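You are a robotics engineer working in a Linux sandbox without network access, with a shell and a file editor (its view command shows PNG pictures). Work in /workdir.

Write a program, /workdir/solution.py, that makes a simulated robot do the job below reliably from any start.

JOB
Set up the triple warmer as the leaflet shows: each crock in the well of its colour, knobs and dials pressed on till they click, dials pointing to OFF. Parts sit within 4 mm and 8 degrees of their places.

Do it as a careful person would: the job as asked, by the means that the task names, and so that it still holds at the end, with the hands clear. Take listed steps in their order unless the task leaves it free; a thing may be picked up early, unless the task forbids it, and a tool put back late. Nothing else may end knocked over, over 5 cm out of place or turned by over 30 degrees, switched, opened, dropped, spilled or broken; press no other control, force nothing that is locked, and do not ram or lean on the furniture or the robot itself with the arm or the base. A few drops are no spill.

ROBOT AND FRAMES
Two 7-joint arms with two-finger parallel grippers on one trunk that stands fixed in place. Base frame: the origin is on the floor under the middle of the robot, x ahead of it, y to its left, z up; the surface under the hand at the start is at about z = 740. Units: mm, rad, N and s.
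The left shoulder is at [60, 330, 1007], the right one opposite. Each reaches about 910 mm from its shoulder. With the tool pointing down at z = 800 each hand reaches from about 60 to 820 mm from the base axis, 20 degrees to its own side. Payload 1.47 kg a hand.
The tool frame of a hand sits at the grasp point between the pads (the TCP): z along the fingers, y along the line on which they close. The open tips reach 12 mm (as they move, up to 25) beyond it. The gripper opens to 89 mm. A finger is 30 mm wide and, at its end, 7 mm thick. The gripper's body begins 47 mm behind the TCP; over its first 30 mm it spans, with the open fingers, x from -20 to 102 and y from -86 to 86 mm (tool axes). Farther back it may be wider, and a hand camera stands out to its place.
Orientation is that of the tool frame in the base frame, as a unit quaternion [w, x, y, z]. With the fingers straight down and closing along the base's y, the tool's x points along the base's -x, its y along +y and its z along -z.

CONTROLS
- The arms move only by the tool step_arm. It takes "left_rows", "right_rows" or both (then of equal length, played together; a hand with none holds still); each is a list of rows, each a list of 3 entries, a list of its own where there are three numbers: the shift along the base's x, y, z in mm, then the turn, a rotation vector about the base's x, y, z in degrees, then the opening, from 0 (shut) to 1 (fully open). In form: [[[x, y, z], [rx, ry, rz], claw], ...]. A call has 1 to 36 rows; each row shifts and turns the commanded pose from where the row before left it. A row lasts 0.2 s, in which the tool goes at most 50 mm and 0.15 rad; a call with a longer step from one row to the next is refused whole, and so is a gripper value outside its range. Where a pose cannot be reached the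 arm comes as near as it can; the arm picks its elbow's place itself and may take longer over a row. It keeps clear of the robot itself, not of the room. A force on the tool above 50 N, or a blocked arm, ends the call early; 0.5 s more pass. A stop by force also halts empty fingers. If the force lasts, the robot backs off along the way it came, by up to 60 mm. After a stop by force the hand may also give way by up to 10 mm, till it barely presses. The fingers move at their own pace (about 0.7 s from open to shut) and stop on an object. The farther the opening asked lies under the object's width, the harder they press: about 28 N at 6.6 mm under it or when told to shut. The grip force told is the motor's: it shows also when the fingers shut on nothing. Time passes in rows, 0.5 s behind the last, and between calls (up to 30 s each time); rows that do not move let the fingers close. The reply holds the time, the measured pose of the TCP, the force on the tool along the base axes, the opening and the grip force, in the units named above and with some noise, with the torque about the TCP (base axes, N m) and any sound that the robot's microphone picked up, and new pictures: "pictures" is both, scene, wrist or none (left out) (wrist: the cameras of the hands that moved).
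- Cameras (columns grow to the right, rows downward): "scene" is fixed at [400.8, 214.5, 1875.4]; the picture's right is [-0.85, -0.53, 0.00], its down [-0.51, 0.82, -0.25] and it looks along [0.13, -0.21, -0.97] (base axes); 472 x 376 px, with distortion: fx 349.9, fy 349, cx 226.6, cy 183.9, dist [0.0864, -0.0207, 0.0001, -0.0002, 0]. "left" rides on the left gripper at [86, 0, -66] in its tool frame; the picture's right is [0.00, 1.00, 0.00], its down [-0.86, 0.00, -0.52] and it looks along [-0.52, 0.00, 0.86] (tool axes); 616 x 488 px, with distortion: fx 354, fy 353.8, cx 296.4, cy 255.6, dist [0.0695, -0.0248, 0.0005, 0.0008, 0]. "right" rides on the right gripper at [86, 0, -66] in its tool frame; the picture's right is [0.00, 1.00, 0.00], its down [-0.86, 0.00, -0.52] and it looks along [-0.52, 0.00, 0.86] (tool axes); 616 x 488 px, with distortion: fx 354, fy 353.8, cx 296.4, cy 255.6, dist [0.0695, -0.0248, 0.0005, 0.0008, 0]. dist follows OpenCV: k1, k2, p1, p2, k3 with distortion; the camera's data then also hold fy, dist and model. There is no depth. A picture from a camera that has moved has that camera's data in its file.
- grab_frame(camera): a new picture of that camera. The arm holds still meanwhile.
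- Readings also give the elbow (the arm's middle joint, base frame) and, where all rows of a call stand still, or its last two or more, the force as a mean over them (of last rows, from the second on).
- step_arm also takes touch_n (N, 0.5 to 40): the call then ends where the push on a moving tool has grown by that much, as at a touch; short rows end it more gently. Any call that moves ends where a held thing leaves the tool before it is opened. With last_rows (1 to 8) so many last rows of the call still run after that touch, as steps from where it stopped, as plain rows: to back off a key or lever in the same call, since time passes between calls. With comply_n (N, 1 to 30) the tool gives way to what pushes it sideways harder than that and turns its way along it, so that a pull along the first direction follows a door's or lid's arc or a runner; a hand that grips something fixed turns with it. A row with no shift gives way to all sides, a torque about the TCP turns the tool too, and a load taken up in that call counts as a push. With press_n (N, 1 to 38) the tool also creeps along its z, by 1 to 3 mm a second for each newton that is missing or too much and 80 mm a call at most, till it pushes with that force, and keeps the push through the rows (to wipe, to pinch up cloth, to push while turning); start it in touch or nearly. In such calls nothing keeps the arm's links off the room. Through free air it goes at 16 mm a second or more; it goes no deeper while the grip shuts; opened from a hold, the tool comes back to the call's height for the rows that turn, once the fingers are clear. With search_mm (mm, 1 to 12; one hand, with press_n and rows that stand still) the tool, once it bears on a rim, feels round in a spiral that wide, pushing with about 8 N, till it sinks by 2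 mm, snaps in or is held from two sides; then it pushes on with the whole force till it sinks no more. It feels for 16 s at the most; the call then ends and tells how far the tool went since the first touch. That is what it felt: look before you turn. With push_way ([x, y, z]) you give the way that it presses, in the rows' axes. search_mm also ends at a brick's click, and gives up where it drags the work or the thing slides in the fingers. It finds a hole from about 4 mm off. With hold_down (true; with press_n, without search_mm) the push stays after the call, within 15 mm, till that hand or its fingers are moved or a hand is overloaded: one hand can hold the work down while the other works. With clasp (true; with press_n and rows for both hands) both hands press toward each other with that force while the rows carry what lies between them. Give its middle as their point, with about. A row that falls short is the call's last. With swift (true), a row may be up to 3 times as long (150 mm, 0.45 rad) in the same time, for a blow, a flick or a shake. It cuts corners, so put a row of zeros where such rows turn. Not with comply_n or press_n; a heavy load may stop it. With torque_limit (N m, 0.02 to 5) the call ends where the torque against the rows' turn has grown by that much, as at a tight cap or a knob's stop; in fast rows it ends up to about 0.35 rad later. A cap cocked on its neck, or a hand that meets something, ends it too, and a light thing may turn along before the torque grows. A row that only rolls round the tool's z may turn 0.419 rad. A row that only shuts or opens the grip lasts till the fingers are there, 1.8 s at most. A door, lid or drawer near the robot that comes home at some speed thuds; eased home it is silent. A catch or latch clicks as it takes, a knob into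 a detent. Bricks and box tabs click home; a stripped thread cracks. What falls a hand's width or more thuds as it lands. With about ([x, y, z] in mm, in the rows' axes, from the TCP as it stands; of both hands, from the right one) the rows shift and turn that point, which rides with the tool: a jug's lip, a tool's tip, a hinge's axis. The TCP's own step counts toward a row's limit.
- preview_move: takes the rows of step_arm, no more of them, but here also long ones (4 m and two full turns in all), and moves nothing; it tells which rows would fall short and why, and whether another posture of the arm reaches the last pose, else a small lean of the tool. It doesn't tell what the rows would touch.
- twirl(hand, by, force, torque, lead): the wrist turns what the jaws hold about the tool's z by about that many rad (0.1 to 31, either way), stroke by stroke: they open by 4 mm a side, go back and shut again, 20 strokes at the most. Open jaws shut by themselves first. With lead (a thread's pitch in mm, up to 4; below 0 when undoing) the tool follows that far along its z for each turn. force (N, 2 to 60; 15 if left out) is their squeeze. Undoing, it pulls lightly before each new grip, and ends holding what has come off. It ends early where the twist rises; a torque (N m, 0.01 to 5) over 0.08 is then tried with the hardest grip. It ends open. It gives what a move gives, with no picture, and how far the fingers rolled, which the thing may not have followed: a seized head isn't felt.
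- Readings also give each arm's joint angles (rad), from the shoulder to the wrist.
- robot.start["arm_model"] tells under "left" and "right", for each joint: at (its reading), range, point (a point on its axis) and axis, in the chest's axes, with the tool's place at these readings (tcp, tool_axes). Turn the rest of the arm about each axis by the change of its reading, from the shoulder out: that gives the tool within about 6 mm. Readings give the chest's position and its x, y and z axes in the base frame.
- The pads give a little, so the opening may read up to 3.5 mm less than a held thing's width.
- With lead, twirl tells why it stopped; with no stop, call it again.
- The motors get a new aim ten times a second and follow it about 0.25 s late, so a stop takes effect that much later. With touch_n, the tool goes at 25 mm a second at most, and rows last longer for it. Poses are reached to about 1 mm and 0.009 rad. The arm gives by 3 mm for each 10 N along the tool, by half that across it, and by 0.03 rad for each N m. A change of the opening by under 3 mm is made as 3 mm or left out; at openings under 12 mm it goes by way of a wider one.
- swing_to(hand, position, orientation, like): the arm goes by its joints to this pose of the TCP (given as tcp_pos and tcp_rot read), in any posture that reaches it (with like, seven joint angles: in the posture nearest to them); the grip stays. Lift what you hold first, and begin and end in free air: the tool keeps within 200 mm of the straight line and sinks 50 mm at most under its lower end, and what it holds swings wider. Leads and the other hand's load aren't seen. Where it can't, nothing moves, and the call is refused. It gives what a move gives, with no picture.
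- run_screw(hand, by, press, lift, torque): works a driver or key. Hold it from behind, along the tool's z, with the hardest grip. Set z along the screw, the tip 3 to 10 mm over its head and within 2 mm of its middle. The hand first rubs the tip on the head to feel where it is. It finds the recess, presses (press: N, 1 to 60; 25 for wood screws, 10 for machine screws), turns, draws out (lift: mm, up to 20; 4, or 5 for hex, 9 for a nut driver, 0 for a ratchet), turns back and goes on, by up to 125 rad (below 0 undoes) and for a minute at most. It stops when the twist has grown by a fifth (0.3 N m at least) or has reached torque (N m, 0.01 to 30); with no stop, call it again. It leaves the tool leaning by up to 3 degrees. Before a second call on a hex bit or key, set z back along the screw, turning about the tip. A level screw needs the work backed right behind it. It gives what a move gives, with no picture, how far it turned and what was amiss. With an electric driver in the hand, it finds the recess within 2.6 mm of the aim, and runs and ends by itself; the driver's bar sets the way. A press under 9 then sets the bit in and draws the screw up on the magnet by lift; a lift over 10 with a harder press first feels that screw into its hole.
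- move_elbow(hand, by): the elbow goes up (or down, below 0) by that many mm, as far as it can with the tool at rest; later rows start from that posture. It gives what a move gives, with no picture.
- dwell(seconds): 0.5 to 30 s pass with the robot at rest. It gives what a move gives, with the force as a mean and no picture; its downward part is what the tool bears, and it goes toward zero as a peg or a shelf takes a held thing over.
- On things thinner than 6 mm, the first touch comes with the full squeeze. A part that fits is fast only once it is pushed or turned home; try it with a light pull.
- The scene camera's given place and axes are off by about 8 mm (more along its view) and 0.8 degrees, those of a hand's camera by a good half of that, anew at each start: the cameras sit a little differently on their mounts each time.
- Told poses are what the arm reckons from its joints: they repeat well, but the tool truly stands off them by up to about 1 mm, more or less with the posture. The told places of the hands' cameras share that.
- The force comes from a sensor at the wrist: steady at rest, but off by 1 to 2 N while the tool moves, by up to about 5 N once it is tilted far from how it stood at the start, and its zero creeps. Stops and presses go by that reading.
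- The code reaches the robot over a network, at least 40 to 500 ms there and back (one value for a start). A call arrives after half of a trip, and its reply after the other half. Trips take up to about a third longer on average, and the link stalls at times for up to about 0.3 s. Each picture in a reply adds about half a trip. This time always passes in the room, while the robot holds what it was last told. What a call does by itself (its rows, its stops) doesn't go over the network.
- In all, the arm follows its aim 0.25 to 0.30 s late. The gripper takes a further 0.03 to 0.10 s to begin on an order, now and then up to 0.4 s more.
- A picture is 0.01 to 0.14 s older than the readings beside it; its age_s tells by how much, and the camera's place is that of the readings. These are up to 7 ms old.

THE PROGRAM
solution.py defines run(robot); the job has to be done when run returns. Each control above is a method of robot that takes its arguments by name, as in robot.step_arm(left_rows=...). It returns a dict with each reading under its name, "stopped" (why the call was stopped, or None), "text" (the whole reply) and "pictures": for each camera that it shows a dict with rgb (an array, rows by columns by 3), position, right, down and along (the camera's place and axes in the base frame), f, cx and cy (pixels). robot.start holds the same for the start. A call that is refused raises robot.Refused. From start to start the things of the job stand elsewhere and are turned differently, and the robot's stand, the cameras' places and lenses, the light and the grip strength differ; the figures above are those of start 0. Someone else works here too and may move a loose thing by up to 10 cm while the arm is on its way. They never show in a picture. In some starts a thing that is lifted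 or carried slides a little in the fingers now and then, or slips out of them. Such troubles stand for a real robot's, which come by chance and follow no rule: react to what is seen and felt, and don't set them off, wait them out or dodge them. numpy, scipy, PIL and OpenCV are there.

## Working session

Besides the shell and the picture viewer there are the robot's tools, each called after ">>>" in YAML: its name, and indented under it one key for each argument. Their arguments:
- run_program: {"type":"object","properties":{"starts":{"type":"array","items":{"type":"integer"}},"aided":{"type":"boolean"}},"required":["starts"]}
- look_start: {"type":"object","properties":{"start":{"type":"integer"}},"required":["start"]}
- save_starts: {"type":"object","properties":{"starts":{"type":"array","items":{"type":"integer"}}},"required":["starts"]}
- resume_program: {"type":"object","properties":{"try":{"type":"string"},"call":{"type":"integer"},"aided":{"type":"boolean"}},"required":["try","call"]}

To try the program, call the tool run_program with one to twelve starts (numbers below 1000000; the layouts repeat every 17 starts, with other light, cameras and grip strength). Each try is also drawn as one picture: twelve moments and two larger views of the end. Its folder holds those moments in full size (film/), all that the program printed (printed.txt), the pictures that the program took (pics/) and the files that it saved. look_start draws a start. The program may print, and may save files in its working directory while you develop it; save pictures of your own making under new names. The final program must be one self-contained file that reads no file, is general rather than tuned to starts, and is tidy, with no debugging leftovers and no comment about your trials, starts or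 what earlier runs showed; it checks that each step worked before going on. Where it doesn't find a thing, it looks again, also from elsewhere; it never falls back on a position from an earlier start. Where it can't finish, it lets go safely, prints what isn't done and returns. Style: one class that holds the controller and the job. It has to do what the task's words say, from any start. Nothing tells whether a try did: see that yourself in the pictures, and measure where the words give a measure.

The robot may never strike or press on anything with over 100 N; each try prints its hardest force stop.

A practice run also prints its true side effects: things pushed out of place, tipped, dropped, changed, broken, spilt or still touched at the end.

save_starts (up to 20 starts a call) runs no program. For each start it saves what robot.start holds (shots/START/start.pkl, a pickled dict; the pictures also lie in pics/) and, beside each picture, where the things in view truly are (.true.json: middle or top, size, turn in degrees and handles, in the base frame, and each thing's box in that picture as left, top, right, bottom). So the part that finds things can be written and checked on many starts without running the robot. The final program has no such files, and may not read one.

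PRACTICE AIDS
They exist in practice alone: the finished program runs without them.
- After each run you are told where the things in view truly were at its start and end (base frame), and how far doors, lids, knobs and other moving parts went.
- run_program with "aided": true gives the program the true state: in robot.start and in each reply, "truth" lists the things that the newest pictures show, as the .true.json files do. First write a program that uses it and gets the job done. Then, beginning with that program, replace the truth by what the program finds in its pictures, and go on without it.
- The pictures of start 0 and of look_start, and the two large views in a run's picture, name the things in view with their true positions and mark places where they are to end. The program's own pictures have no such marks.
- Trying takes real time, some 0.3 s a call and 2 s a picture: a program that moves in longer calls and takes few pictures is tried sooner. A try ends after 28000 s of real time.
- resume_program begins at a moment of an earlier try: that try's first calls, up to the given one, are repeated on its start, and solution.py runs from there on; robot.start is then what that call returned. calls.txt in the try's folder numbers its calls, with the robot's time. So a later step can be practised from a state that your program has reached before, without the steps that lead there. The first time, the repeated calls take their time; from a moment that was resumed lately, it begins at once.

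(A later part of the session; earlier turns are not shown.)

```bash
cd /workdir; cat src/a_geometry.py src/e_scene.py
```

```text
"""Sets up the triple warmer in the leaflet's order: lid rests, dials, crocks, lids, knobs, spoon cup.

The hand cameras are calibrated on the warmer's deck.  Parts are found and measured by fitting
their outlines to pictures.  Grips are chosen so that the arm reaches both the part and its seat
without touching anything; where no such grip exists, the part is set down on the way.

Units are mm, N and degrees (joints: rad).  Poses are 4 x 4 matrices, often stacked.
"""
import functools
import itertools
from types import SimpleNamespace as Record

import cv2
import numpy as np
from numpy.lib.stride_tricks import sliding_window_view
from scipy.ndimage import maximum_filter
from scipy.spatial.transform import Rotation

# ---------------------------------------------------------------------------------------------
# Poses
# ---------------------------------------------------------------------------------------------

UP = np.array([0.0, 0.0, 1.0])


def unit(vectors):
    vectors = np.asarray(vectors, float)
    return vectors / np.maximum(np.linalg.norm(vectors, axis=-1, keepdims=True), 1e-9)


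def shift(x=0.0, y=0.0, z=0.0):
    offsets = np.stack(np.broadcast_arrays(x, y, z), -1)
    poses = np.tile(np.eye(4), offsets.shape[:-1] + (1, 1))
    poses[..., :3, 3] = offsets
    return poses


def turn(axis, degrees):
    """Rotation about the axis 'x', 'y' or 'z'."""
    angle = np.radians(degrees)
    i, j = {"x": (1, 2), "y": (2, 0), "z": (0, 1)}[axis]
    poses = np.tile(np.eye(4), np.shape(angle) + (1, 1))
    poses[..., i, i] = poses[..., j, j] = np.cos(angle)
    poses[..., j, i], poses[..., i, j] = np.sin(angle), -np.sin(angle)
    return poses


def twist(step):
    """Pose from a shift followed by a rotation vector (six numbers)."""
    pose = shift(*step[:3])
    pose[:3, :3] = Rotation.from_rotvec(step[3:], degrees=True).as_matrix()
    return pose


def untwist(pose):
    return np.r_[pose[:3, 3], Rotation.from_matrix(pose[:3, :3]).as_rotvec(degrees=True)]


def inverse(poses):
    return np.linalg.inv(poses)


def carry(poses, points):
    """The points as the poses place them."""
    return np.asarray(points, float) @ np.swapaxes(poses[..., :3, :3], -1, -2) + poses[..., None, :3, 3]


def spot(pose, x=0.0, y=0.0, z=0.0):
    return pose[..., :3, :3] @ np.array([x, y, z], float) + pose[..., :3, 3]


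def angle_between(a, b):
    return np.degrees(np.arccos(np.clip(np.sum(unit(a) * unit(b), -1), -1, 1)))


def heading(vector):
    return np.degrees(np.arctan2(vector[..., 1], vector[..., 0]))


def wrapped(degrees, period=360):
    return (degrees + period / 2) % period - period / 2


# ---------------------------------------------------------------------------------------------
# Solids: functions that give the signed distance of points.  An obstacle is a pose and a solid.
# ---------------------------------------------------------------------------------------------

def bounded(*excesses):
    """Signed distance to a shape from the distances to its bounds in perpendicular directions."""
    outside = np.sqrt(sum(np.maximum(excess, 0) ** 2 for excess in excesses))
    return outside + np.minimum(np.maximum.reduce(excesses), 0)


def box(*limits):
    middle, half = np.mean(limits, 1), np.ptp(limits, axis=1) / 2
    return lambda points: bounded(*np.moveaxis(np.abs(points - middle) - half, -1, 0))


def polygon_field(corners, cell=0.25, border=40):
    """Signed distance to a polygon, as a function of its two coordinates."""
    low, high = corners.min(0) - border, corners.max(0) + border
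    inside = np.zeros(np.int32((high - low) / cell) + 2, np.uint8)
    cv2.fillPoly(inside, [np.int32(np.round((corners - low) / cell))[:, ::-1]], 1)
    table = cell * (cv2.distanceTransform(1 - inside, cv2.DIST_L2, 5) - cv2.distanceTransform(inside, cv2.DIST_L2, 5))

    def field(a, b):
        near_a, near_b = np.clip(a, low[0], high[0]), np.clip(b, low[1], high[1])
        row, column = np.int32((near_a - low[0]) / cell + 0.5), np.int32((near_b - low[1]) / cell + 0.5)
        return table[row, column] + np.maximum(np.abs(a - near_a), np.abs(b - near_b))
    return field


def clearance(centres, radii, obstacles, enough=30.0):
    """Least gap between each set of balls and the obstacles."""
    gaps = np.full(centres.shape[:-2], enough)
    if not centres.size:
        return gaps
    flat = centres.reshape(-1, *centres.shape[-2:])
    middles = flat.mean(0)
    spreads = np.linalg.norm(flat - middles, axis=-1).max(0) + radii + enough
    for pose, solid in obstacles:
        into = inverse(pose)
        near = solid(carry(into, middles)) < spreads
        if near.any():
            gaps = np.minimum(gaps, (solid(carry(into, centres[..., near, :])) - radii[near]).min(-1))
    return gaps


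def sight_lines(points, eye, length):
    return points[:, None] + np.arange(1.0, length, 2.5)[:, None] * unit(eye - points)[:, None]


def in_sight(points, eye, screens):
    """Which points no obstacle hides from an eye."""
    if not screens or not len(points):
        return np.ones(len(points), bool)
    return clearance(sight_lines(points, eye, 150), np.zeros(60), screens, 1.0) > -0.2


# ---------------------------------------------------------------------------------------------
# The arms and grippers
# ---------------------------------------------------------------------------------------------

HANDS = ("left", "right")
SIDE = {"left": 1, "right": -1}
SHOULDER = {hand: np.array([60.0, 330.0 * side, 1007.0]) for hand, side in SIDE.items()}
UPPER_ARM, FOREARM = np.array([52.5, 0.0, 293.0]), np.array([-77.5, 0.0, 342.5])
WRIST_OFFSET, WRIST_TO_TCP = 76.0, 247.0
UPWARD_STRAIN = 2.0
FULL_OPENING = 89.0
CAMERA_AT = np.array([86.0, 0.0, -66.0])
CAMERA_LEAN = 31.1
POINT_DOWN = turn("x", 180)


def joint_signs(hand):
    """The left arm's rolling joints count the other way round."""
    return np.where(np.arange(7) % 2, 1, -SIDE[hand])


def arm_frames(hand, joints):
    """Frames of the elbow, the wrist and the tool at these joint angles."""
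    q = np.moveaxis(np.degrees(joints * joint_signs(hand)), -1, 0)
    elbow = shift(*SHOULDER[hand]) @ turn("z", q[0]) @ turn("y", q[1]) @ turn("z", q[2]) @ shift(*UPPER_ARM)
    wrist = elbow @ turn("y", q[3]) @ shift(*FOREARM) @ turn("z", q[4]) @ turn("y", q[5])
    return elbow, wrist, wrist @ shift(-WRIST_OFFSET, 0, WRIST_TO_TCP) @ turn("z", q[6] + 180)


def posture(hand, tools):
    """Joint angles that reach tool poses with the elbow upright, and the strain of each.

    The strain grows toward full stretch, joint limits and the straight wrist; it is infinite
    where the pose is out of comfortable reach.  The wrist is bent upward only where nothing else serves.
    """
    joints, strain = bent_posture(hand, tools.reshape(-1, 4, 4), 1)
    others = np.flatnonzero(np.isinf(strain) & (tools[..., 2, 2].ravel() > -0.9))
    if len(others):
        upward, extra = bent_posture(hand, tools.reshape(-1, 4, 4)[others], -1)
        others, upward, extra = (values[np.isfinite(extra)] for values in (others, upward, extra))
        joints[others], strain[others] = upward, extra + UPWARD_STRAIN
    return joints.reshape(tools.shape[:-2] + (7,)), strain.reshape(tools.shape[:-2])


def bent_posture(hand, tools, way):
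    """Like posture, with the wrist bent downward (1) or upward (-1)."""
    upper, fore = np.linalg.norm(UPPER_ARM), np.linalg.norm(FOREARM)
    upper_lean, fore_lean = np.arctan2(UPPER_ARM[0], UPPER_ARM[2]), np.arctan2(FOREARM[0], FOREARM[2])
    flange = tools @ turn("z", 180)
    root = spot(tools, z=-WRIST_TO_TCP) - SHOULDER[hand]
    inward = -np.einsum("...ij,...i->...j", flange[..., :2, :2], root[..., :2])
    q7 = np.arctan2(-inward[..., 1], inward[..., 0])
    for _ in range(10):
        offset = np.cos(q7)[..., None] * flange[..., :3, 0] - np.sin(q7)[..., None] * flange[..., :3, 1]
        wrist = root + WRIST_OFFSET * offset
        out, stretch = np.hypot(wrist[..., 0], wrist[..., 1]), np.linalg.norm(wrist, axis=-1)
        bend = np.arccos(np.clip((stretch ** 2 - upper ** 2 - fore ** 2) / (2 * upper * fore), -1, 1))
        q1 = np.arctan2(wrist[..., 1], wrist[..., 0])
        q2 = (np.arctan2(out, wrist[..., 2]) - upper_lean
              - np.arctan2(fore * np.sin(bend), upper + fore * np.cos(bend)))
        q4 = bend + upper_lean - fore_lean
        rest = turn("y", -np.degrees(q2 + q4)) @ turn("z", -np.degrees(q1)) @ flange
        q5, q6 = np.arctan2(way * rest[..., 1, 2], way * rest[..., 0, 2]), way * np.arccos(np.clip(rest[..., 2, 2], -1, 1))
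        last, q7 = q7, np.arctan2(way * rest[..., 2, 1], -way * rest[..., 2, 0])
    loads = np.array([(stretch - 560) / 80, (0.8 - np.abs(q6)) / 0.45, (q6 - 2.0) / 0.6, (-1.1 - q6) / 0.4,
                      (np.abs(q7) - 1.6) / 1.2, (np.abs(q5) - 0.9) / 0.8, (q4 - 2.5) / 0.4, (230 - out) / 110,
                      (np.abs(q1) - 1.0) / 0.5])
    reached = (loads.max(0) < 1) & (np.abs(q7 - last) < 0.01)
    strain = np.where(reached, (np.maximum(loads, 0) ** 2).sum(0), np.inf)
    return np.stack([q1, q2, 0 * q1, q4, q5, q6, q7], -1) * joint_signs(hand), strain


def arm_balls(hand, joints):
    """Centres and radii of balls that cover the arm; its housings bulge to the outer side."""
    elbow, wrist, tool = arm_frames(hand, joints)
    fore = [spot(elbow) + part * (spot(wrist) - spot(elbow)) for part in (0.25, 0.5, 0.75)]
    bulge = 58 * SIDE[hand] * wrist[..., :3, 1]
    centres = [spot(elbow, x=-UPPER_ARM[0]), spot(elbow), *fore, spot(wrist), spot(tool, z=-WRIST_TO_TCP),
               spot(elbow, y=72 * SIDE[hand]), spot(wrist) + bulge, spot(wrist) + bulge - 70 * unit(spot(wrist) - spot(elbow))]
    return np.stack(centres, -2), np.array([62.0, 66, 66, 60, 55, 62, 46, 56, 45, 42])


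def tip_reach(opening):
    """How far the fingertips stand beyond the TCP; they move on an arc."""
    return np.sqrt(55.0 ** 2 - (opening / 2 - 9) ** 2) - 30.2


def finger_balls(opening):
    """Rows of centre and radius, in the tool frame."""
    half, tip = opening / 2, tip_reach(opening)
    balls = [(x, half + y, tip, 0) for x in (-15, 0, 15) for y in (0, 7)]
    balls += [(x, half + 3.5, tip - z, 3.5) for x in (-11.5, 0, 11.5) for z in (3.5, 12, 22, 32)]
    balls += [(x, half + 7, tip - z, 6.5) for x in (-4, 4) for z in (16, 26, 36)]
    balls += [(0, half + y, tip - z, 10) for y, z in ((11, 47), (22, 55), (34, 62), (45, 69))]
    return np.array([(x, side * y, z, r) for x, y, z, r in balls for side in (1, -1)])


GRIPPER_BODY = np.array(
    [(x, y, -58, 13) for x in (-11, 11) for y in (-40, -20, 0, 20, 40)]
    + [(0, y, -92, 31) for y in (-24, 0, 24)] + [(0, y, -130, 39) for y in (-12, 12)]
    + [(0, 0, -170, 52), (0, 0, -205, 44), (-44, 0, -93, 25), (-44, 0, -108, 22),
       (93, 0, -80, 21), (70, 0, -98, 10), (50, 0, -112, 10)], float)


def gripper_balls(opening):
    return np.vstack([finger_balls(opening), GRIPPER_BODY])


# ---------------------------------------------------------------------------------------------
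# What else is on the table
# ---------------------------------------------------------------------------------------------

MAT, BOARD, BOARD_HEIGHT = (165, 115), (45, 170), 10.0
HOLDERS = (127.5, 42.5, -42.5, -127.5)
LEAFLET_HALF_WIDTH, LEAFLET_LEAN = 210, 23
FAR = 3000
TABLE = (shift(z=TABLE_Z), box((-FAR, FAR), (-FAR, FAR), (-FAR, 0)))
MAT_SOLID = box((-MAT[0], MAT[0]), (-MAT[1], MAT[1]), (-BOARD_HEIGHT, 0))
BOARD_SOLID = box((-BOARD[0], BOARD[0]), (-BOARD[1], BOARD[1]), (-BOARD_HEIGHT, 0))
RIDGE_SOLID = box((-2.5, 2.5), (-20, 20), (0, 13))
LEAFLET_SOLID = box((0, 200), (-LEAFLET_HALF_WIDTH - 8, LEAFLET_HALF_WIDTH + 8), (0, 300))
WALL_SOLID = box((-FAR, FAR), (0, FAR), (0, FAR))
SILL_SOLID = box((-FAR, FAR), (-50, 0), (990, 1035))
PEDESTAL_SOLID = box((-70, 70), (-70, 70), (-FAR, 70))


def plan_of(views, deck, z, cell=2.0):
    """Mean edge map and colours of the views on a level over the table, where the warmer doesn't hide it."""
    grid = plan_grid((deck[0, 3] + 20, deck[1, 3], z), (370, 700), cell)
    plan = Record(grid=grid, cell=cell, edges=0, rgb=0, covered=0)
    for view in views:
        edges, covered = plan_edges(view, grid)
        for share in (0, 0.5, 1) if z < deck[2, 3] else ():
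            rise = share * (deck[2, 3] - z) / (view.eye[2, 3] - z)
            local = carry(inverse(deck), grid + rise * (spot(view.eye) - grid))
            covered = covered * ((np.abs(local[..., 0]) > 97) | (np.abs(local[..., 1]) > 187))
        plan.edges += edges * covered[..., None]
        plan.rgb += sample(view.rgb, project(view, grid)) * covered[..., None]
        plan.covered += covered
    count = np.maximum(plan.covered, 0.01)[..., None]
    plan.edges, plan.rgb, plan.covered = plan.edges / count, plan.rgb / count, np.minimum(plan.covered, 1)
    return plan


def peaks(scores, apart, least):
    """Indices of a map's local maxima, the best first."""
    found = np.argwhere((scores == maximum_filter(scores, apart)) & (scores > least))
    return sorted(map(tuple, found), key=lambda index: -scores[index])


def match_flat(plan, curve, yaws, allowed=True):
    """Places where a level curve matches the plan's edges, as (support, pose), the best first."""
    edges = cv2.GaussianBlur(plan.edges, (0, 0), 0.8)
    maps = np.array([plan_support(edges, plan.covered, placed(turn("z", yaw), curve), plan.cell)[0] for yaw in yaws])
    scores = maps.max(0) * allowed
    return [(scores[index], shift(*plan.grid[index]) @ turn("z", yaws[maps[(slice(None), *index)].argmax()]))
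            for index in peaks(scores, int(24 / plan.cell), 0.15)]


def rectangle(half_x, half_y, corner=12):
    x, y = half_x - corner, half_y - corner
    return joined([line((-x, side * half_y, 0), (x, side * half_y, 0), 5) for side in (1, -1)]
                  + [line((side * half_x, -y, 0), (side * half_x, y, 0), 5) for side in (1, -1)])


def locate_flat(plan, views, half, allowed):
    """Pose of the top face of a flat rectangle, or None."""
    curve = rectangle(*half)
    found = match_flat(plan, curve, np.arange(-15, 15.1, 1.5), allowed)
    if found:
        return fit(lambda eye: curve, found[0][1], views, (4, 4, 0.01, 0.01, 0.01, 2), rounds=((4, 3, 2),))
    return None


def locate_leaflet(plan, allowed):
    """Pose of the middle of the leaflet's foot, or None."""
    foot = line((0, -LEAFLET_HALF_WIDTH, 0), (0, LEAFLET_HALF_WIDTH, 0))
    found = match_flat(plan, foot, np.arange(-24, 24.1, 1), allowed)
    return found[0][1] if found else None


def locate_side(plan, deck, side):
    """Base y of the table's left (1) or right (-1) edge."""
    out = side * (plan.grid[0, :, 1] - deck[1, 3])
    rows = np.abs(plan.grid[:, 0, 0] - deck[0, 3]) < 220
    scores = -plan.edges[rows, :, 0].mean(0) * (out > 520) - 0.001 * np.abs(out - 600)
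    return plan.grid[0, scores.argmax(), 1]


RING_CUES = {"crock": ((815, 825), (51, 39.9)), "lid": ((745, 755), (44.5, 39.7)),
             "small": ((757, 767, 777, 803, 812), (15.5,))}


def likely_places(cue, views, deck):
    """Places where rings of a part's size show, or for small parts also a patch of other colour; the best first."""
    levels, radii = RING_CUES[cue]
    plans = [plan_of(views, deck, z) for z in levels]
    curve = joined([circle(radius) for radius in radii])
    scores = np.max([plan_support(cv2.GaussianBlur(plan.edges, (0, 0), 0.6), plan.covered, curve, plan.cell)[0]
                     for plan in plans], 0)
    if cue == "small":
        rgb, covered = plans[1].rgb, plans[1].covered
        around = cv2.medianBlur(np.uint8(np.clip(rgb, 0, 255)), 41)
        contrast = np.log(cv2.GaussianBlur(rgb, (0, 0), 3) + 20) - np.log(around + 20.0)
        contrast = np.linalg.norm(3 * contrast - 2 * contrast.mean(2, keepdims=True), axis=2)
        scores += 0.25 * np.minimum(contrast, 1) * cv2.erode(covered, np.ones((11, 11), np.uint8))
    return [plans[0].grid[index] for index in peaks(scores, 17, 0.2)]


def shade(kind, pose, views):
    """A part's colour relative to the brightness of its pictures."""
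    shape = SHAPES[kind]
    inner = carry(pose, 0.6 * shape.hull + [0, 0, 0.2 * shape.height])
    colours = [(colour_at([view], inner), np.median(view.rgb[::8, ::8])) for view in views]
    colours = [colour / level for colour, level in colours if colour is not None]
    return np.median(colours, 0) if colours else np.ones(3)


def colour_suits(kind, colour):
    neutral = abs(np.log(colour[0] / colour[2])) < 0.7
    if kind in ("knob", "rest"):
        return neutral and colour.mean() < 0.85
    return neutral and colour.mean() > 0.75 if kind == "dial" else kind != "cup" or colour.mean() > 0.5
```

```bash
cd /workdir; cat src/c_models.py src/d_parts.py
```

```text
# ---------------------------------------------------------------------------------------------
# The warmer.  Its frame lies in the middle of the deck, x toward the slots, y toward OFF.
# ---------------------------------------------------------------------------------------------

TABLE_Z, DECK_HEIGHT = 740.0, 68.0
STATIONS = {"red": 120.0, "cream": 0.0, "green": -120.0}
WELL_X, SLOT_X, SHAFT_X, POCKET = 13.0, 81.0, -69.0, (-62.5, -60.0)
RING = joined([circle(54.45), circle(44.9)])
DECK = joined(
    [circle(radius, 0, WELL_X, y) for y in STATIONS.values() for radius in (54.45, 44.9)]
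    + [line((SLOT_X + x, y - 15, 0), (SLOT_X + x, y + 15, 0)) for y in STATIONS.values() for x in (-6.8, 6.8)]
    + [line((x, -183, 0), (x, 183, 0), 6) for x in (-95, 95)]
    + [line((-93, y, 0), (93, y, 0), 6) for y in (-185, 185)]
    + [circle(17.8, 0, *POCKET)])
WARMER_BLOCK = box((-95, 95), (-185, 185), (-DECK_HEIGHT, 0))
WELL_DEPTH, SLOT_DEPTH, POCKET_DEPTH, SHAFT_HEIGHT = 46.0, 20.0, 25.0, 12.0


def warmer_solid(points):
    x, y, z = np.moveaxis(points, -1, 0)
    aside = y - STATIONS["red"] * np.clip(np.round(y / STATIONS["red"]), -1, 1)
    hollows = (np.maximum(np.hypot(x - WELL_X, aside) - 44.9, -WELL_DEPTH - z),
               np.maximum(np.maximum(np.abs(x - SLOT_X) - 3.5, np.abs(aside) - 15.5), -SLOT_DEPTH - z),
               np.maximum(np.hypot(x - POCKET[0], y - POCKET[1]) - 17.8, -POCKET_DEPTH - z))
    shafts = bounded(np.hypot(x - SHAFT_X, aside) - 2.8, np.abs(z) - SHAFT_HEIGHT)
    return np.minimum(np.maximum(WARMER_BLOCK(points), -np.minimum.reduce(hollows)), shafts)


def deck_outline(eye):
    return DECK


def locate_deck(view):
    """The warmer's rough frame from its three coloured rings, or None."""
    cell = 2.0
    grid = plan_grid((600, 0, TABLE_Z + DECK_HEIGHT), (350, 480), cell)
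    rings = maximum_filter(plan_support(*plan_edges(view, grid), RING, cell)[0], 3)
    options = []
    for yaw in range(-40, 41):
        step = np.int32(np.round(spot(turn("z", yaw), y=STATIONS["red"])[:2] / cell))
        row = (np.roll(rings, step, (0, 1)) + rings + np.roll(rings, -step, (0, 1))) / 3
        best = np.unravel_index(row.argmax(), row.shape)
        options.append((row[best], shift(*grid[best]) @ turn("z", yaw) @ shift(-WELL_X)))
    score, frame = max(options, key=lambda option: option[0])
    red, green = (colour_at([view], carry(frame, circle(50, 0, WELL_X, STATIONS[name])[0]))
                  for name in ("red", "green"))
    if score < 0.4 or red is None or green is None:
        return None
    return frame if redness(red) > redness(green) + 0.4 else None


def calibrate(frame, views):
    """Fits the deck and the camera's error on its mount together; returns the deck's frame and the mount."""
    stiffness = np.diag(1 / np.square([30, 30, 3, 0.05, 0.05, 5, 5, 5, 5, 0.5, 0.5, 0.5]))
    step = np.zeros(12)
    for reach in (16, 14, 12, 10, 8, 6, 4, 3, 2, 2, 2):
        current, mount = frame @ twist(step[:6]), twist(step[6:])
        rates, misses, weights = [], [], []
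        for view in views:
            view.eye = view.told @ mount
            points, tangents = placed(current, DECK)
            found, normals, weight = find_edges(view, points, tangents, reach)
            rates.append(np.c_[pixel_rates(view, points, normals, current), -pixel_rates(view, points, normals, view.eye)])
            misses.append(np.sum((found - project(view, points)) * normals, 1))
            weights.append(0.2 * weight)
        step += robust_step(np.vstack(rates), np.hstack(misses), np.hstack(weights), reach, stiffness, step)
    return frame @ twist(step[:6]), twist(step[6:])


# ---------------------------------------------------------------------------------------------
# The parts.  A part's frame lies in the middle of its foot, z toward its top.
# ---------------------------------------------------------------------------------------------

def lathe(*profile):
    """Shape of a turned part.  The profile lists r, z and the corner's radius, out along the foot
    and back over the top; a radius of None marks a corner that shows no edge."""
    corners = np.array([corner[:2] for corner in profile], float)
    sides = unit(np.roll(corners, -1, 0) - corners)
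    normals = np.c_[sides[:, 1], -sides[:, 0]]
    cuts = np.array([[0.8 * (corner[2] or 0)] for corner in profile])
    chamfered = np.hstack([corners - cuts * np.roll(sides, 1, 0), corners + cuts * sides]).reshape(-1, 2)
    field = polygon_field(np.where((chamfered == 0) & [True, False], -30, chamfered))

    def solid(points):
        return field(np.hypot(points[..., 0], points[..., 1]), points[..., 2])

    def rim(index, eye):
        corner, fillet, before, after = corners[index], profile[index][2], normals[index - 1], normals[index]
        points, tangents = circle(*corner)
        outward, sight = np.cross(tangents, UP), eye - points
        sight = np.c_[np.sum(sight * outward, 1), sight[:, 2]]
        first, second = sight @ before, sight @ after
        skyline = first * second < 0
        normal = unit(np.where(skyline[:, None], np.abs(np.c_[second, first]) @ [before, after], before + after))
        inset = fillet * (normal - (before + after) / (1 + before @ after))
        shown = skyline | ((first > 0) & (fillet < 1.5))
        return (points + inset[:, :1] * outward + inset[:, 1:] * UP)[shown], tangents[shown]

    def flanks(index, eye):
        (r0, z0), (r1, z1), (out, up) = corners[index], corners[index + 1], normals[index]
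        cosine = (out * r0 + up * (z0 - eye[2])) / (out * np.hypot(*eye[:2]) + 1e-9)
        angles = heading(eye) + np.degrees(np.arccos(cosine)) * np.array([1, -1]) if abs(cosine) < 0.9 else []
        return [placed(turn("z", angle), line((r0, 0, z0 + 1), (r1, 0, z1 - 1))) for angle in angles]

    def outline(eye):
        curves = [rim(i, eye) for i, corner in enumerate(profile) if corner[2] is not None]
        for i in range(len(profile) - 1):
            if profile[i + 1][1] - profile[i][1] > 5:
                curves += flanks(i, eye)
        return unhidden(joined(curves), solid, eye)

    hull = np.vstack([circle(r, z)[0][::3] for r, z in corners if r > 0])
    return Record(solid=solid, outline=outline, hull=hull, radius=corners[:, 0].max(), height=corners[:, 1].max())


def plate(half_thickness, *half_profile):
    """Shape of a flat, symmetric part; the profile lists y and z from the foot upward."""
    right = np.array(half_profile, float)
    corners = np.vstack([right, right[::-1] * [-1, 1]])
    field = polygon_field(corners)
    edges = joined([line((x, *a), (x, *b)) for x in (-half_thickness, half_thickness)
                    for a, b in zip(corners, np.roll(corners, -1, 0))])
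    sides = np.cross(edges[1], [1, 0, 0])

    def solid(points):
        return bounded(np.abs(points[..., 0]) - half_thickness, field(points[..., 1], points[..., 2]))

    def outline(eye):
        sight = eye - edges[0]
        skyline = np.sum(sight * sides, 1) * sight[:, 0] * edges[0][:, 0] < 0
        return unhidden((edges[0][skyline], edges[1][skyline]), solid, eye)

    return Record(solid=solid, outline=outline, hull=edges[0][::4], radius=right[:, 0].max(), height=right[:, 1].max())


def unhidden(curve, solid, eye):
    shown = solid(sight_lines(curve[0], eye, 100)).min(1) > -0.6
    return curve[0][shown], curve[1][shown]


SHAPES = {
    "rest": plate(3, (15, 0), (15, 31), (27, 51.5), (26.9, 84.7), (13.6, 84.7), (10.2, 60), (5, 56)),
    "dial": lathe((0, 13, None), (3.3, 13, None), (3.3, 0, 0), (15.5, 0, 0.5), (15.65, 16.9, 0), (14.35, 18, 0),
                  (0, 18, None)),
    "crock": lathe((0, 0, None), (44.2, 0, 3.8), (44.2, 63.5, None), (51, 63.5, 2), (51, 75, 1.4), (47.2, 75, 0),
                   (47.2, 68, None), (39.9, 68, 0), (39.9, 5, None), (0, 5, None)),
    "lid": lathe((0, 8, None), (39.7, 0, None), (44.5, 0, 0), (44.5, 5, 0.8), (39.7, 5, 0), (11.2, 12, 0),
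                 (11.2, 14, 0), (6.2, 14, None), (6.2, 28, 1.4), (0, 28, None)),
    "knob": lathe((0, 15, None), (7, 15, None), (7, 0, 0), (10.4, 0, 1), (10.4, 15, None), (15, 18.5, 3.5),
                  (15, 27, 2.4), (0, 27, None)),
    "cup": lathe((0, 0, None), (17, 0, 3), (17, 62, 0.5), (13.75, 62, 0), (13.75, 3, None), (0, 3, None)),
}
MARK = joined([line((2.5, y, 18), (13.8, y, 18), 1.4) for y in (-1.65, 1.65)] + [line((1.9, -1.1, 18), (1.9, 1.1, 18), 0.7)])
TEMPLATE_POINTS, TEMPLATE_REACH, EDGE_BINS, CUBE = 36, 21, 12, 48
RESTING_TILTS = {"rest": (0, 90), "dial": (0, 28, 90, 180), "crock": (0,), "lid": (0,), "knob": (0, 82, 180),
                 "cup": (0, 90, 180)}


def stance(kind, tilt, yaw):
    """Pose of a part that rests on z = 0 with its middle over the origin."""
    shape = SHAPES[kind]
    pose = turn("z", yaw) @ turn("y", tilt) @ shift(z=-shape.height / 2)
    return shift(z=-carry(pose, shape.hull)[..., 2].min(-1)) @ pose


def stances(kind):
    for tilt in RESTING_TILTS[kind]:
        step = 360 if tilt % 180 == 0 and kind != "rest" else 45 if tilt < 45 and kind != "rest" else 20
        for yaw in range(0, 360, step):
            yield tilt, stance(kind, tilt, yaw)


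def middle_of(kind, pose):
    return spot(pose, z=SHAPES[kind].height / 2)


def tilt_of(pose):
    return angle_between(pose[..., :3, 2], UP)


def levelled(kind, pose):
    return shift(*middle_of(kind, pose)) @ turn("z", heading(pose[:3, 0])) @ shift(z=-SHAPES[kind].height / 2)


def fit_part(kind, pose, views, screens, slack, pivot=None, marked=False, **options):
    """Fits a part's pose.  The slack counts in the pivot's frame, by default a level one at the part's middle."""
    pivot = shift(*middle_of(kind, pose)) if pivot is None else pivot
    inner = inverse(pivot) @ pose

    def outline(eye):
        eye = spot(inverse(inner), *eye)
        return placed(inner, joined([SHAPES[kind].outline(eye)] + [MARK] * int(marked and angle_between(eye, UP) < 68)))
    return fit(outline, pivot, views, slack, screens, **options) @ inner


def best_fit(kind, starts, views, screens, slack):
    """The best of the poses that these near ones lead to, and its support."""
    poses = [fit_part(kind, start, views, screens, slack, start, rounds=((4, 3), (2, 2))) for start in starts]
    return max(((pose, support(SHAPES[kind].outline, pose, views, screens)) for pose in poses), key=lambda fit: fit[1])


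def rate(kind, pose, views, screens):
    """How well a part at this pose matches the pictures.

    The support is that of the outline's weaker sides, so that a stray line alone doesn't count.
    The evidence also grows with the length of outline that is matched.
    """
    curves = [seen_outline(SHAPES[kind].outline, pose, view, screens) for view in views]
    values = np.hstack([edge_support(view, *placed(pose, curve))[0] for view, curve in zip(views, curves)])
    if len(values) < 12:
        return 0.0, 0.0
    points = joined(curves)[0]
    spokes = points[:, 1:] - [0, SHAPES[kind].height / 2] if kind == "rest" else carry(pose, points) - middle_of(kind, pose)
    sides = np.int32((heading(spokes) + 180) / 60) % 6
    means = np.bincount(sides, values, 6) / (np.bincount(sides, minlength=6) + 1)
    return np.sort(means)[:3].mean(), np.sum(values - 0.3)


def refined(kind, pose, views, screens):
    """The match that a rough pose leads to."""
    pose = fit_part(kind, pose, views, screens, (4, 4, 4, 6, 6, 6), rounds=((5, 4, 3), (3, 2)))
    support, evidence = rate(kind, pose, views, screens)
    return Record(kind=kind, pose=pose, support=support, evidence=evidence)


def polished(match, views, screens):
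    """A match that is freed from a near miss by fitting again from poses a little off it."""
    centred = shift(z=SHAPES[match.kind].height / 2)
    for jolt in np.vstack([np.diag([5, 5, 4, 7, 7, 7]) * sign for sign in (1, -1, 0.6, -0.6)]):
        other = refined(match.kind, match.pose @ centred @ twist(jolt) @ inverse(centred), views, screens)
        match = other if other.evidence > match.evidence else match
    return match


def distinct(matches):
    """The matches that lie apart from all better ones, the best first."""
    kept = []
    for match in sorted(matches, key=lambda match: -match.evidence):
        if all(np.abs(match.pose - other.pose)[:3, 2:].max(0) @ [15, 1] > 5 for other in kept):
            kept.append(match)
    return kept


def hunt(kind, views, place, reach, floors, screens):
    """The best match of a part that rests on one of these floors within reach of a place."""
    shape, tilts = SHAPES[kind], RESTING_TILTS[kind]
    offsets = plan_grid((0, 0, 0), (reach + 0.1, reach + 0.1), 3.0).reshape(-1, 3)
    guesses = []
    for floor, (tilt, pose) in itertools.product(floors, stances(kind)):
        pose = shift(place[0], place[1], floor) @ pose
        sums, counts = np.zeros(len(offsets)), np.full(len(offsets), 6.0)
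        for view in views:
            points, tangents = placed(pose, shape.outline(spot(inverse(pose) @ view.eye)))
            some = slice(None, None, 1 + len(points) // 45)
            values, shown = rough_support(view, points[some], tangents[some], offsets)
            sums, counts = sums + values.sum(1), counts + shown.sum(1)
        best = np.argmax(sums / counts)
        guesses.append((sums[best] / counts[best], tilt, shift(*offsets[best]) @ pose))
    guesses.sort(key=lambda guess: -guess[0])
    leaders = [guess for tilt in tilts for guess in [guess for guess in guesses if guess[1] == tilt][:2]]
    matches = [refined(kind, guess[2], views, screens) for guess in sorted(leaders, key=lambda guess: -guess[0])[:8]]
    return max(matches, key=lambda match: match.evidence)


def even_turns(step):
    """Rotations that spread the z axis evenly over all directions, about this many degrees apart."""
    return np.array([turn("z", yaw) @ turn("y", tilt) for tilt in range(0, 181, step)
                     for yaw in np.linspace(0, 360, 1 + int(360 / step * np.sin(np.radians(tilt))), endpoint=False)])


@functools.cache
def templates(kind):
    """All attitudes of a part about its middle, and its outline as seen from all directions."""
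    shape, centred = SHAPES[kind], shift(z=-SHAPES[kind].height / 2)
    attitudes = even_turns(15 if shape.radius > 40 else 18)
    if kind == "rest":
        attitudes = (attitudes[:, None] @ turn("z", np.arange(0, 180, 22.5))).reshape(-1, 4, 4)
    directions = even_turns(10)[:, :3, 2]
    curves = [placed(centred, shape.outline(300 * direction - spot(centred) + 0.1)) for direction in directions]
    some = [np.int32(np.linspace(0, len(curve[0]) - 1, TEMPLATE_POINTS)) for curve in curves]
    points, tangents = (np.array([curve[i][rows] for curve, rows in zip(curves, some)]) for i in (0, 1))
    return Record(attitudes=attitudes, directions=directions, points=points, tangents=tangents)


def edge_responses(view):
    """For each of several directions, a map at half size of how near an edge of that direction lies."""
    angles = 2 * np.pi * np.arange(EDGE_BINS) / EDGE_BINS
    along = np.array([view.edges @ np.float32([np.cos(angle), np.sin(angle)]) for angle in angles])
    spread = np.array([cv2.GaussianBlur(cv2.dilate(np.maximum(image, 0) ** 3, np.ones((3, 3))), (0, 0), 1.3)
                       for image in along])
    maps = np.int8(100 * (spread - 0.7 * spread.mean(0)))[:, ::2, ::2]
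    border = 2 * TEMPLATE_REACH + 1
    return sliding_window_view(np.pad(maps, ((0, 0), (border, border), (border, border))), (border, border), (1, 2))


def rummage(kind, views, places, screens):
    """Rough poses of a part at any attitude, with its middle in the cubes around these places; the best first."""
    known, steps = templates(kind), np.arange(2 - CUBE / 2, CUBE / 2, 4)
    offsets = np.array(list(itertools.product(steps, steps, steps)))
    samples, sample_of = np.unique(np.floor(offsets / 12) * 12 + 6, axis=0, return_inverse=True)
    responses, guesses = [edge_responses(view) for view in views], []
    for place in places:
        poses = shift(*place) @ known.attitudes
        sums, counts = np.zeros((len(poses), len(offsets)), np.float32), np.ones(len(offsets))
        for view, windows in zip(views, responses):
            tops = place + samples + 0.7 * SHAPES[kind].radius * UP
            shown = in_sight(tops, spot(view.eye), screens) & (sample(view.free, project(view, tops)) > 0)
            shown = shown[sample_of.ravel()]
            if not shown.any():
                continue
            nearest = np.argmax((spot(view.eye) - place) @ poses[:, :3, :3] @ known.directions.T, 1)
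            pixels = project(view, carry(poses, known.points[nearest]))
            ahead = project(view, carry(poses, known.points[nearest] + known.tangents[nearest]))
            bins = np.int32(np.round((heading(ahead - pixels) + 90) * EDGE_BINS / 180)) % EDGE_BINS
            cells = np.clip(np.int32(np.round(pixels / 2)) + TEMPLATE_REACH + 1, 0, np.array(windows.shape[2:0:-1]) - 1)
            maps = windows[bins, cells[..., 1], cells[..., 0]].sum(1, dtype=np.int16)
            moves = np.int32(np.round((project(view, place + offsets) - project(view, place)) / 2))
            columns, rows = np.clip(moves + TEMPLATE_REACH, 0, 2 * TEMPLATE_REACH).T
            sums += maps[:, rows, columns] * shown
            counts += shown
        scores = sums / np.float32(counts)
        for best in np.argsort(-scores.max(1))[:4]:
            pose = shift(*offsets[scores[best].argmax()]) @ poses[best] @ shift(z=-SHAPES[kind].height / 2)
            guesses.append((scores[best].max(), pose))
    return [pose for _, pose in sorted(guesses, key=lambda guess: -guess[0])]


def flipped(kind, pose):
    return pose @ shift(z=SHAPES[kind].height) @ turn("x", 180)


def mouth_contrasts(pose, views, screens):
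    """For each view that shows a cup's upper end, how much more its shading varies than a closed end's can."""
    points = carry(pose, np.vstack([circle(radius, SHAPES["cup"].height)[0] for radius in (3, 6, 8.5, 11)]))
    for view in views:
        pixels, eye = project(view, points), spot(view.eye)
        shown = (sample(view.free, pixels) > 0.99) & in_sight(points, eye, screens)
        if shown.all() and angle_between(pose[:3, 2], eye - points.mean(0)) < 70:
            yield np.ptp(np.percentile(np.log(sample(view.rgb, pixels).mean(1) + 20), (5, 95))) - 0.29


def with_mouth(pose, views, screens):
    """A cup's pose, turned over if need be so that its z points to the open end."""
    return max((pose, flipped("cup", pose)), key=lambda option: sum(mouth_contrasts(option, views, screens)))


def with_pointer(pose, views, screens):
    """A dial's pose, spun so that its x follows the red mark; None where no mark shows."""
    angles = np.arange(0, 360, 3.0)
    spokes = carry(pose @ turn("z", angles), [(r, 0, SHAPES["dial"].height) for r in (6, 8, 10, 12)])
    sums, counts = np.zeros(len(angles)), np.full(len(angles), 1e-6)
    for view in views:
        pixels = project(view, spokes)
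        shown = (sample(view.free, pixels) > 0.99) & (angle_between(pose[:3, 2], spot(view.eye) - spot(pose)) < 72)
        shown &= in_sight(spokes.reshape(-1, 3), spot(view.eye), screens).reshape(shown.shape)
        if shown.any():
            red = redness(sample(view.rgb, pixels))
            sums, counts = sums + ((red - np.median(red[shown])) * shown).sum(1), counts + shown.sum(1)
    red = sums / counts
    if red.max() < 0.12:
        return None
    offsets = wrapped(angles - angles[red.argmax()])
    weights = np.maximum(red - 0.3 * red.max(), 0) * (np.abs(offsets) < 30)
    pose = pose @ turn("z", angles[red.argmax()] + np.average(offsets, weights=weights))
    return fit_part("dial", pose, views, screens, (1, 1, 0.5, 0.5, 0.5, 10), pose, marked=True, rounds=((4, 3, 2), (2, 2, 2)))
```

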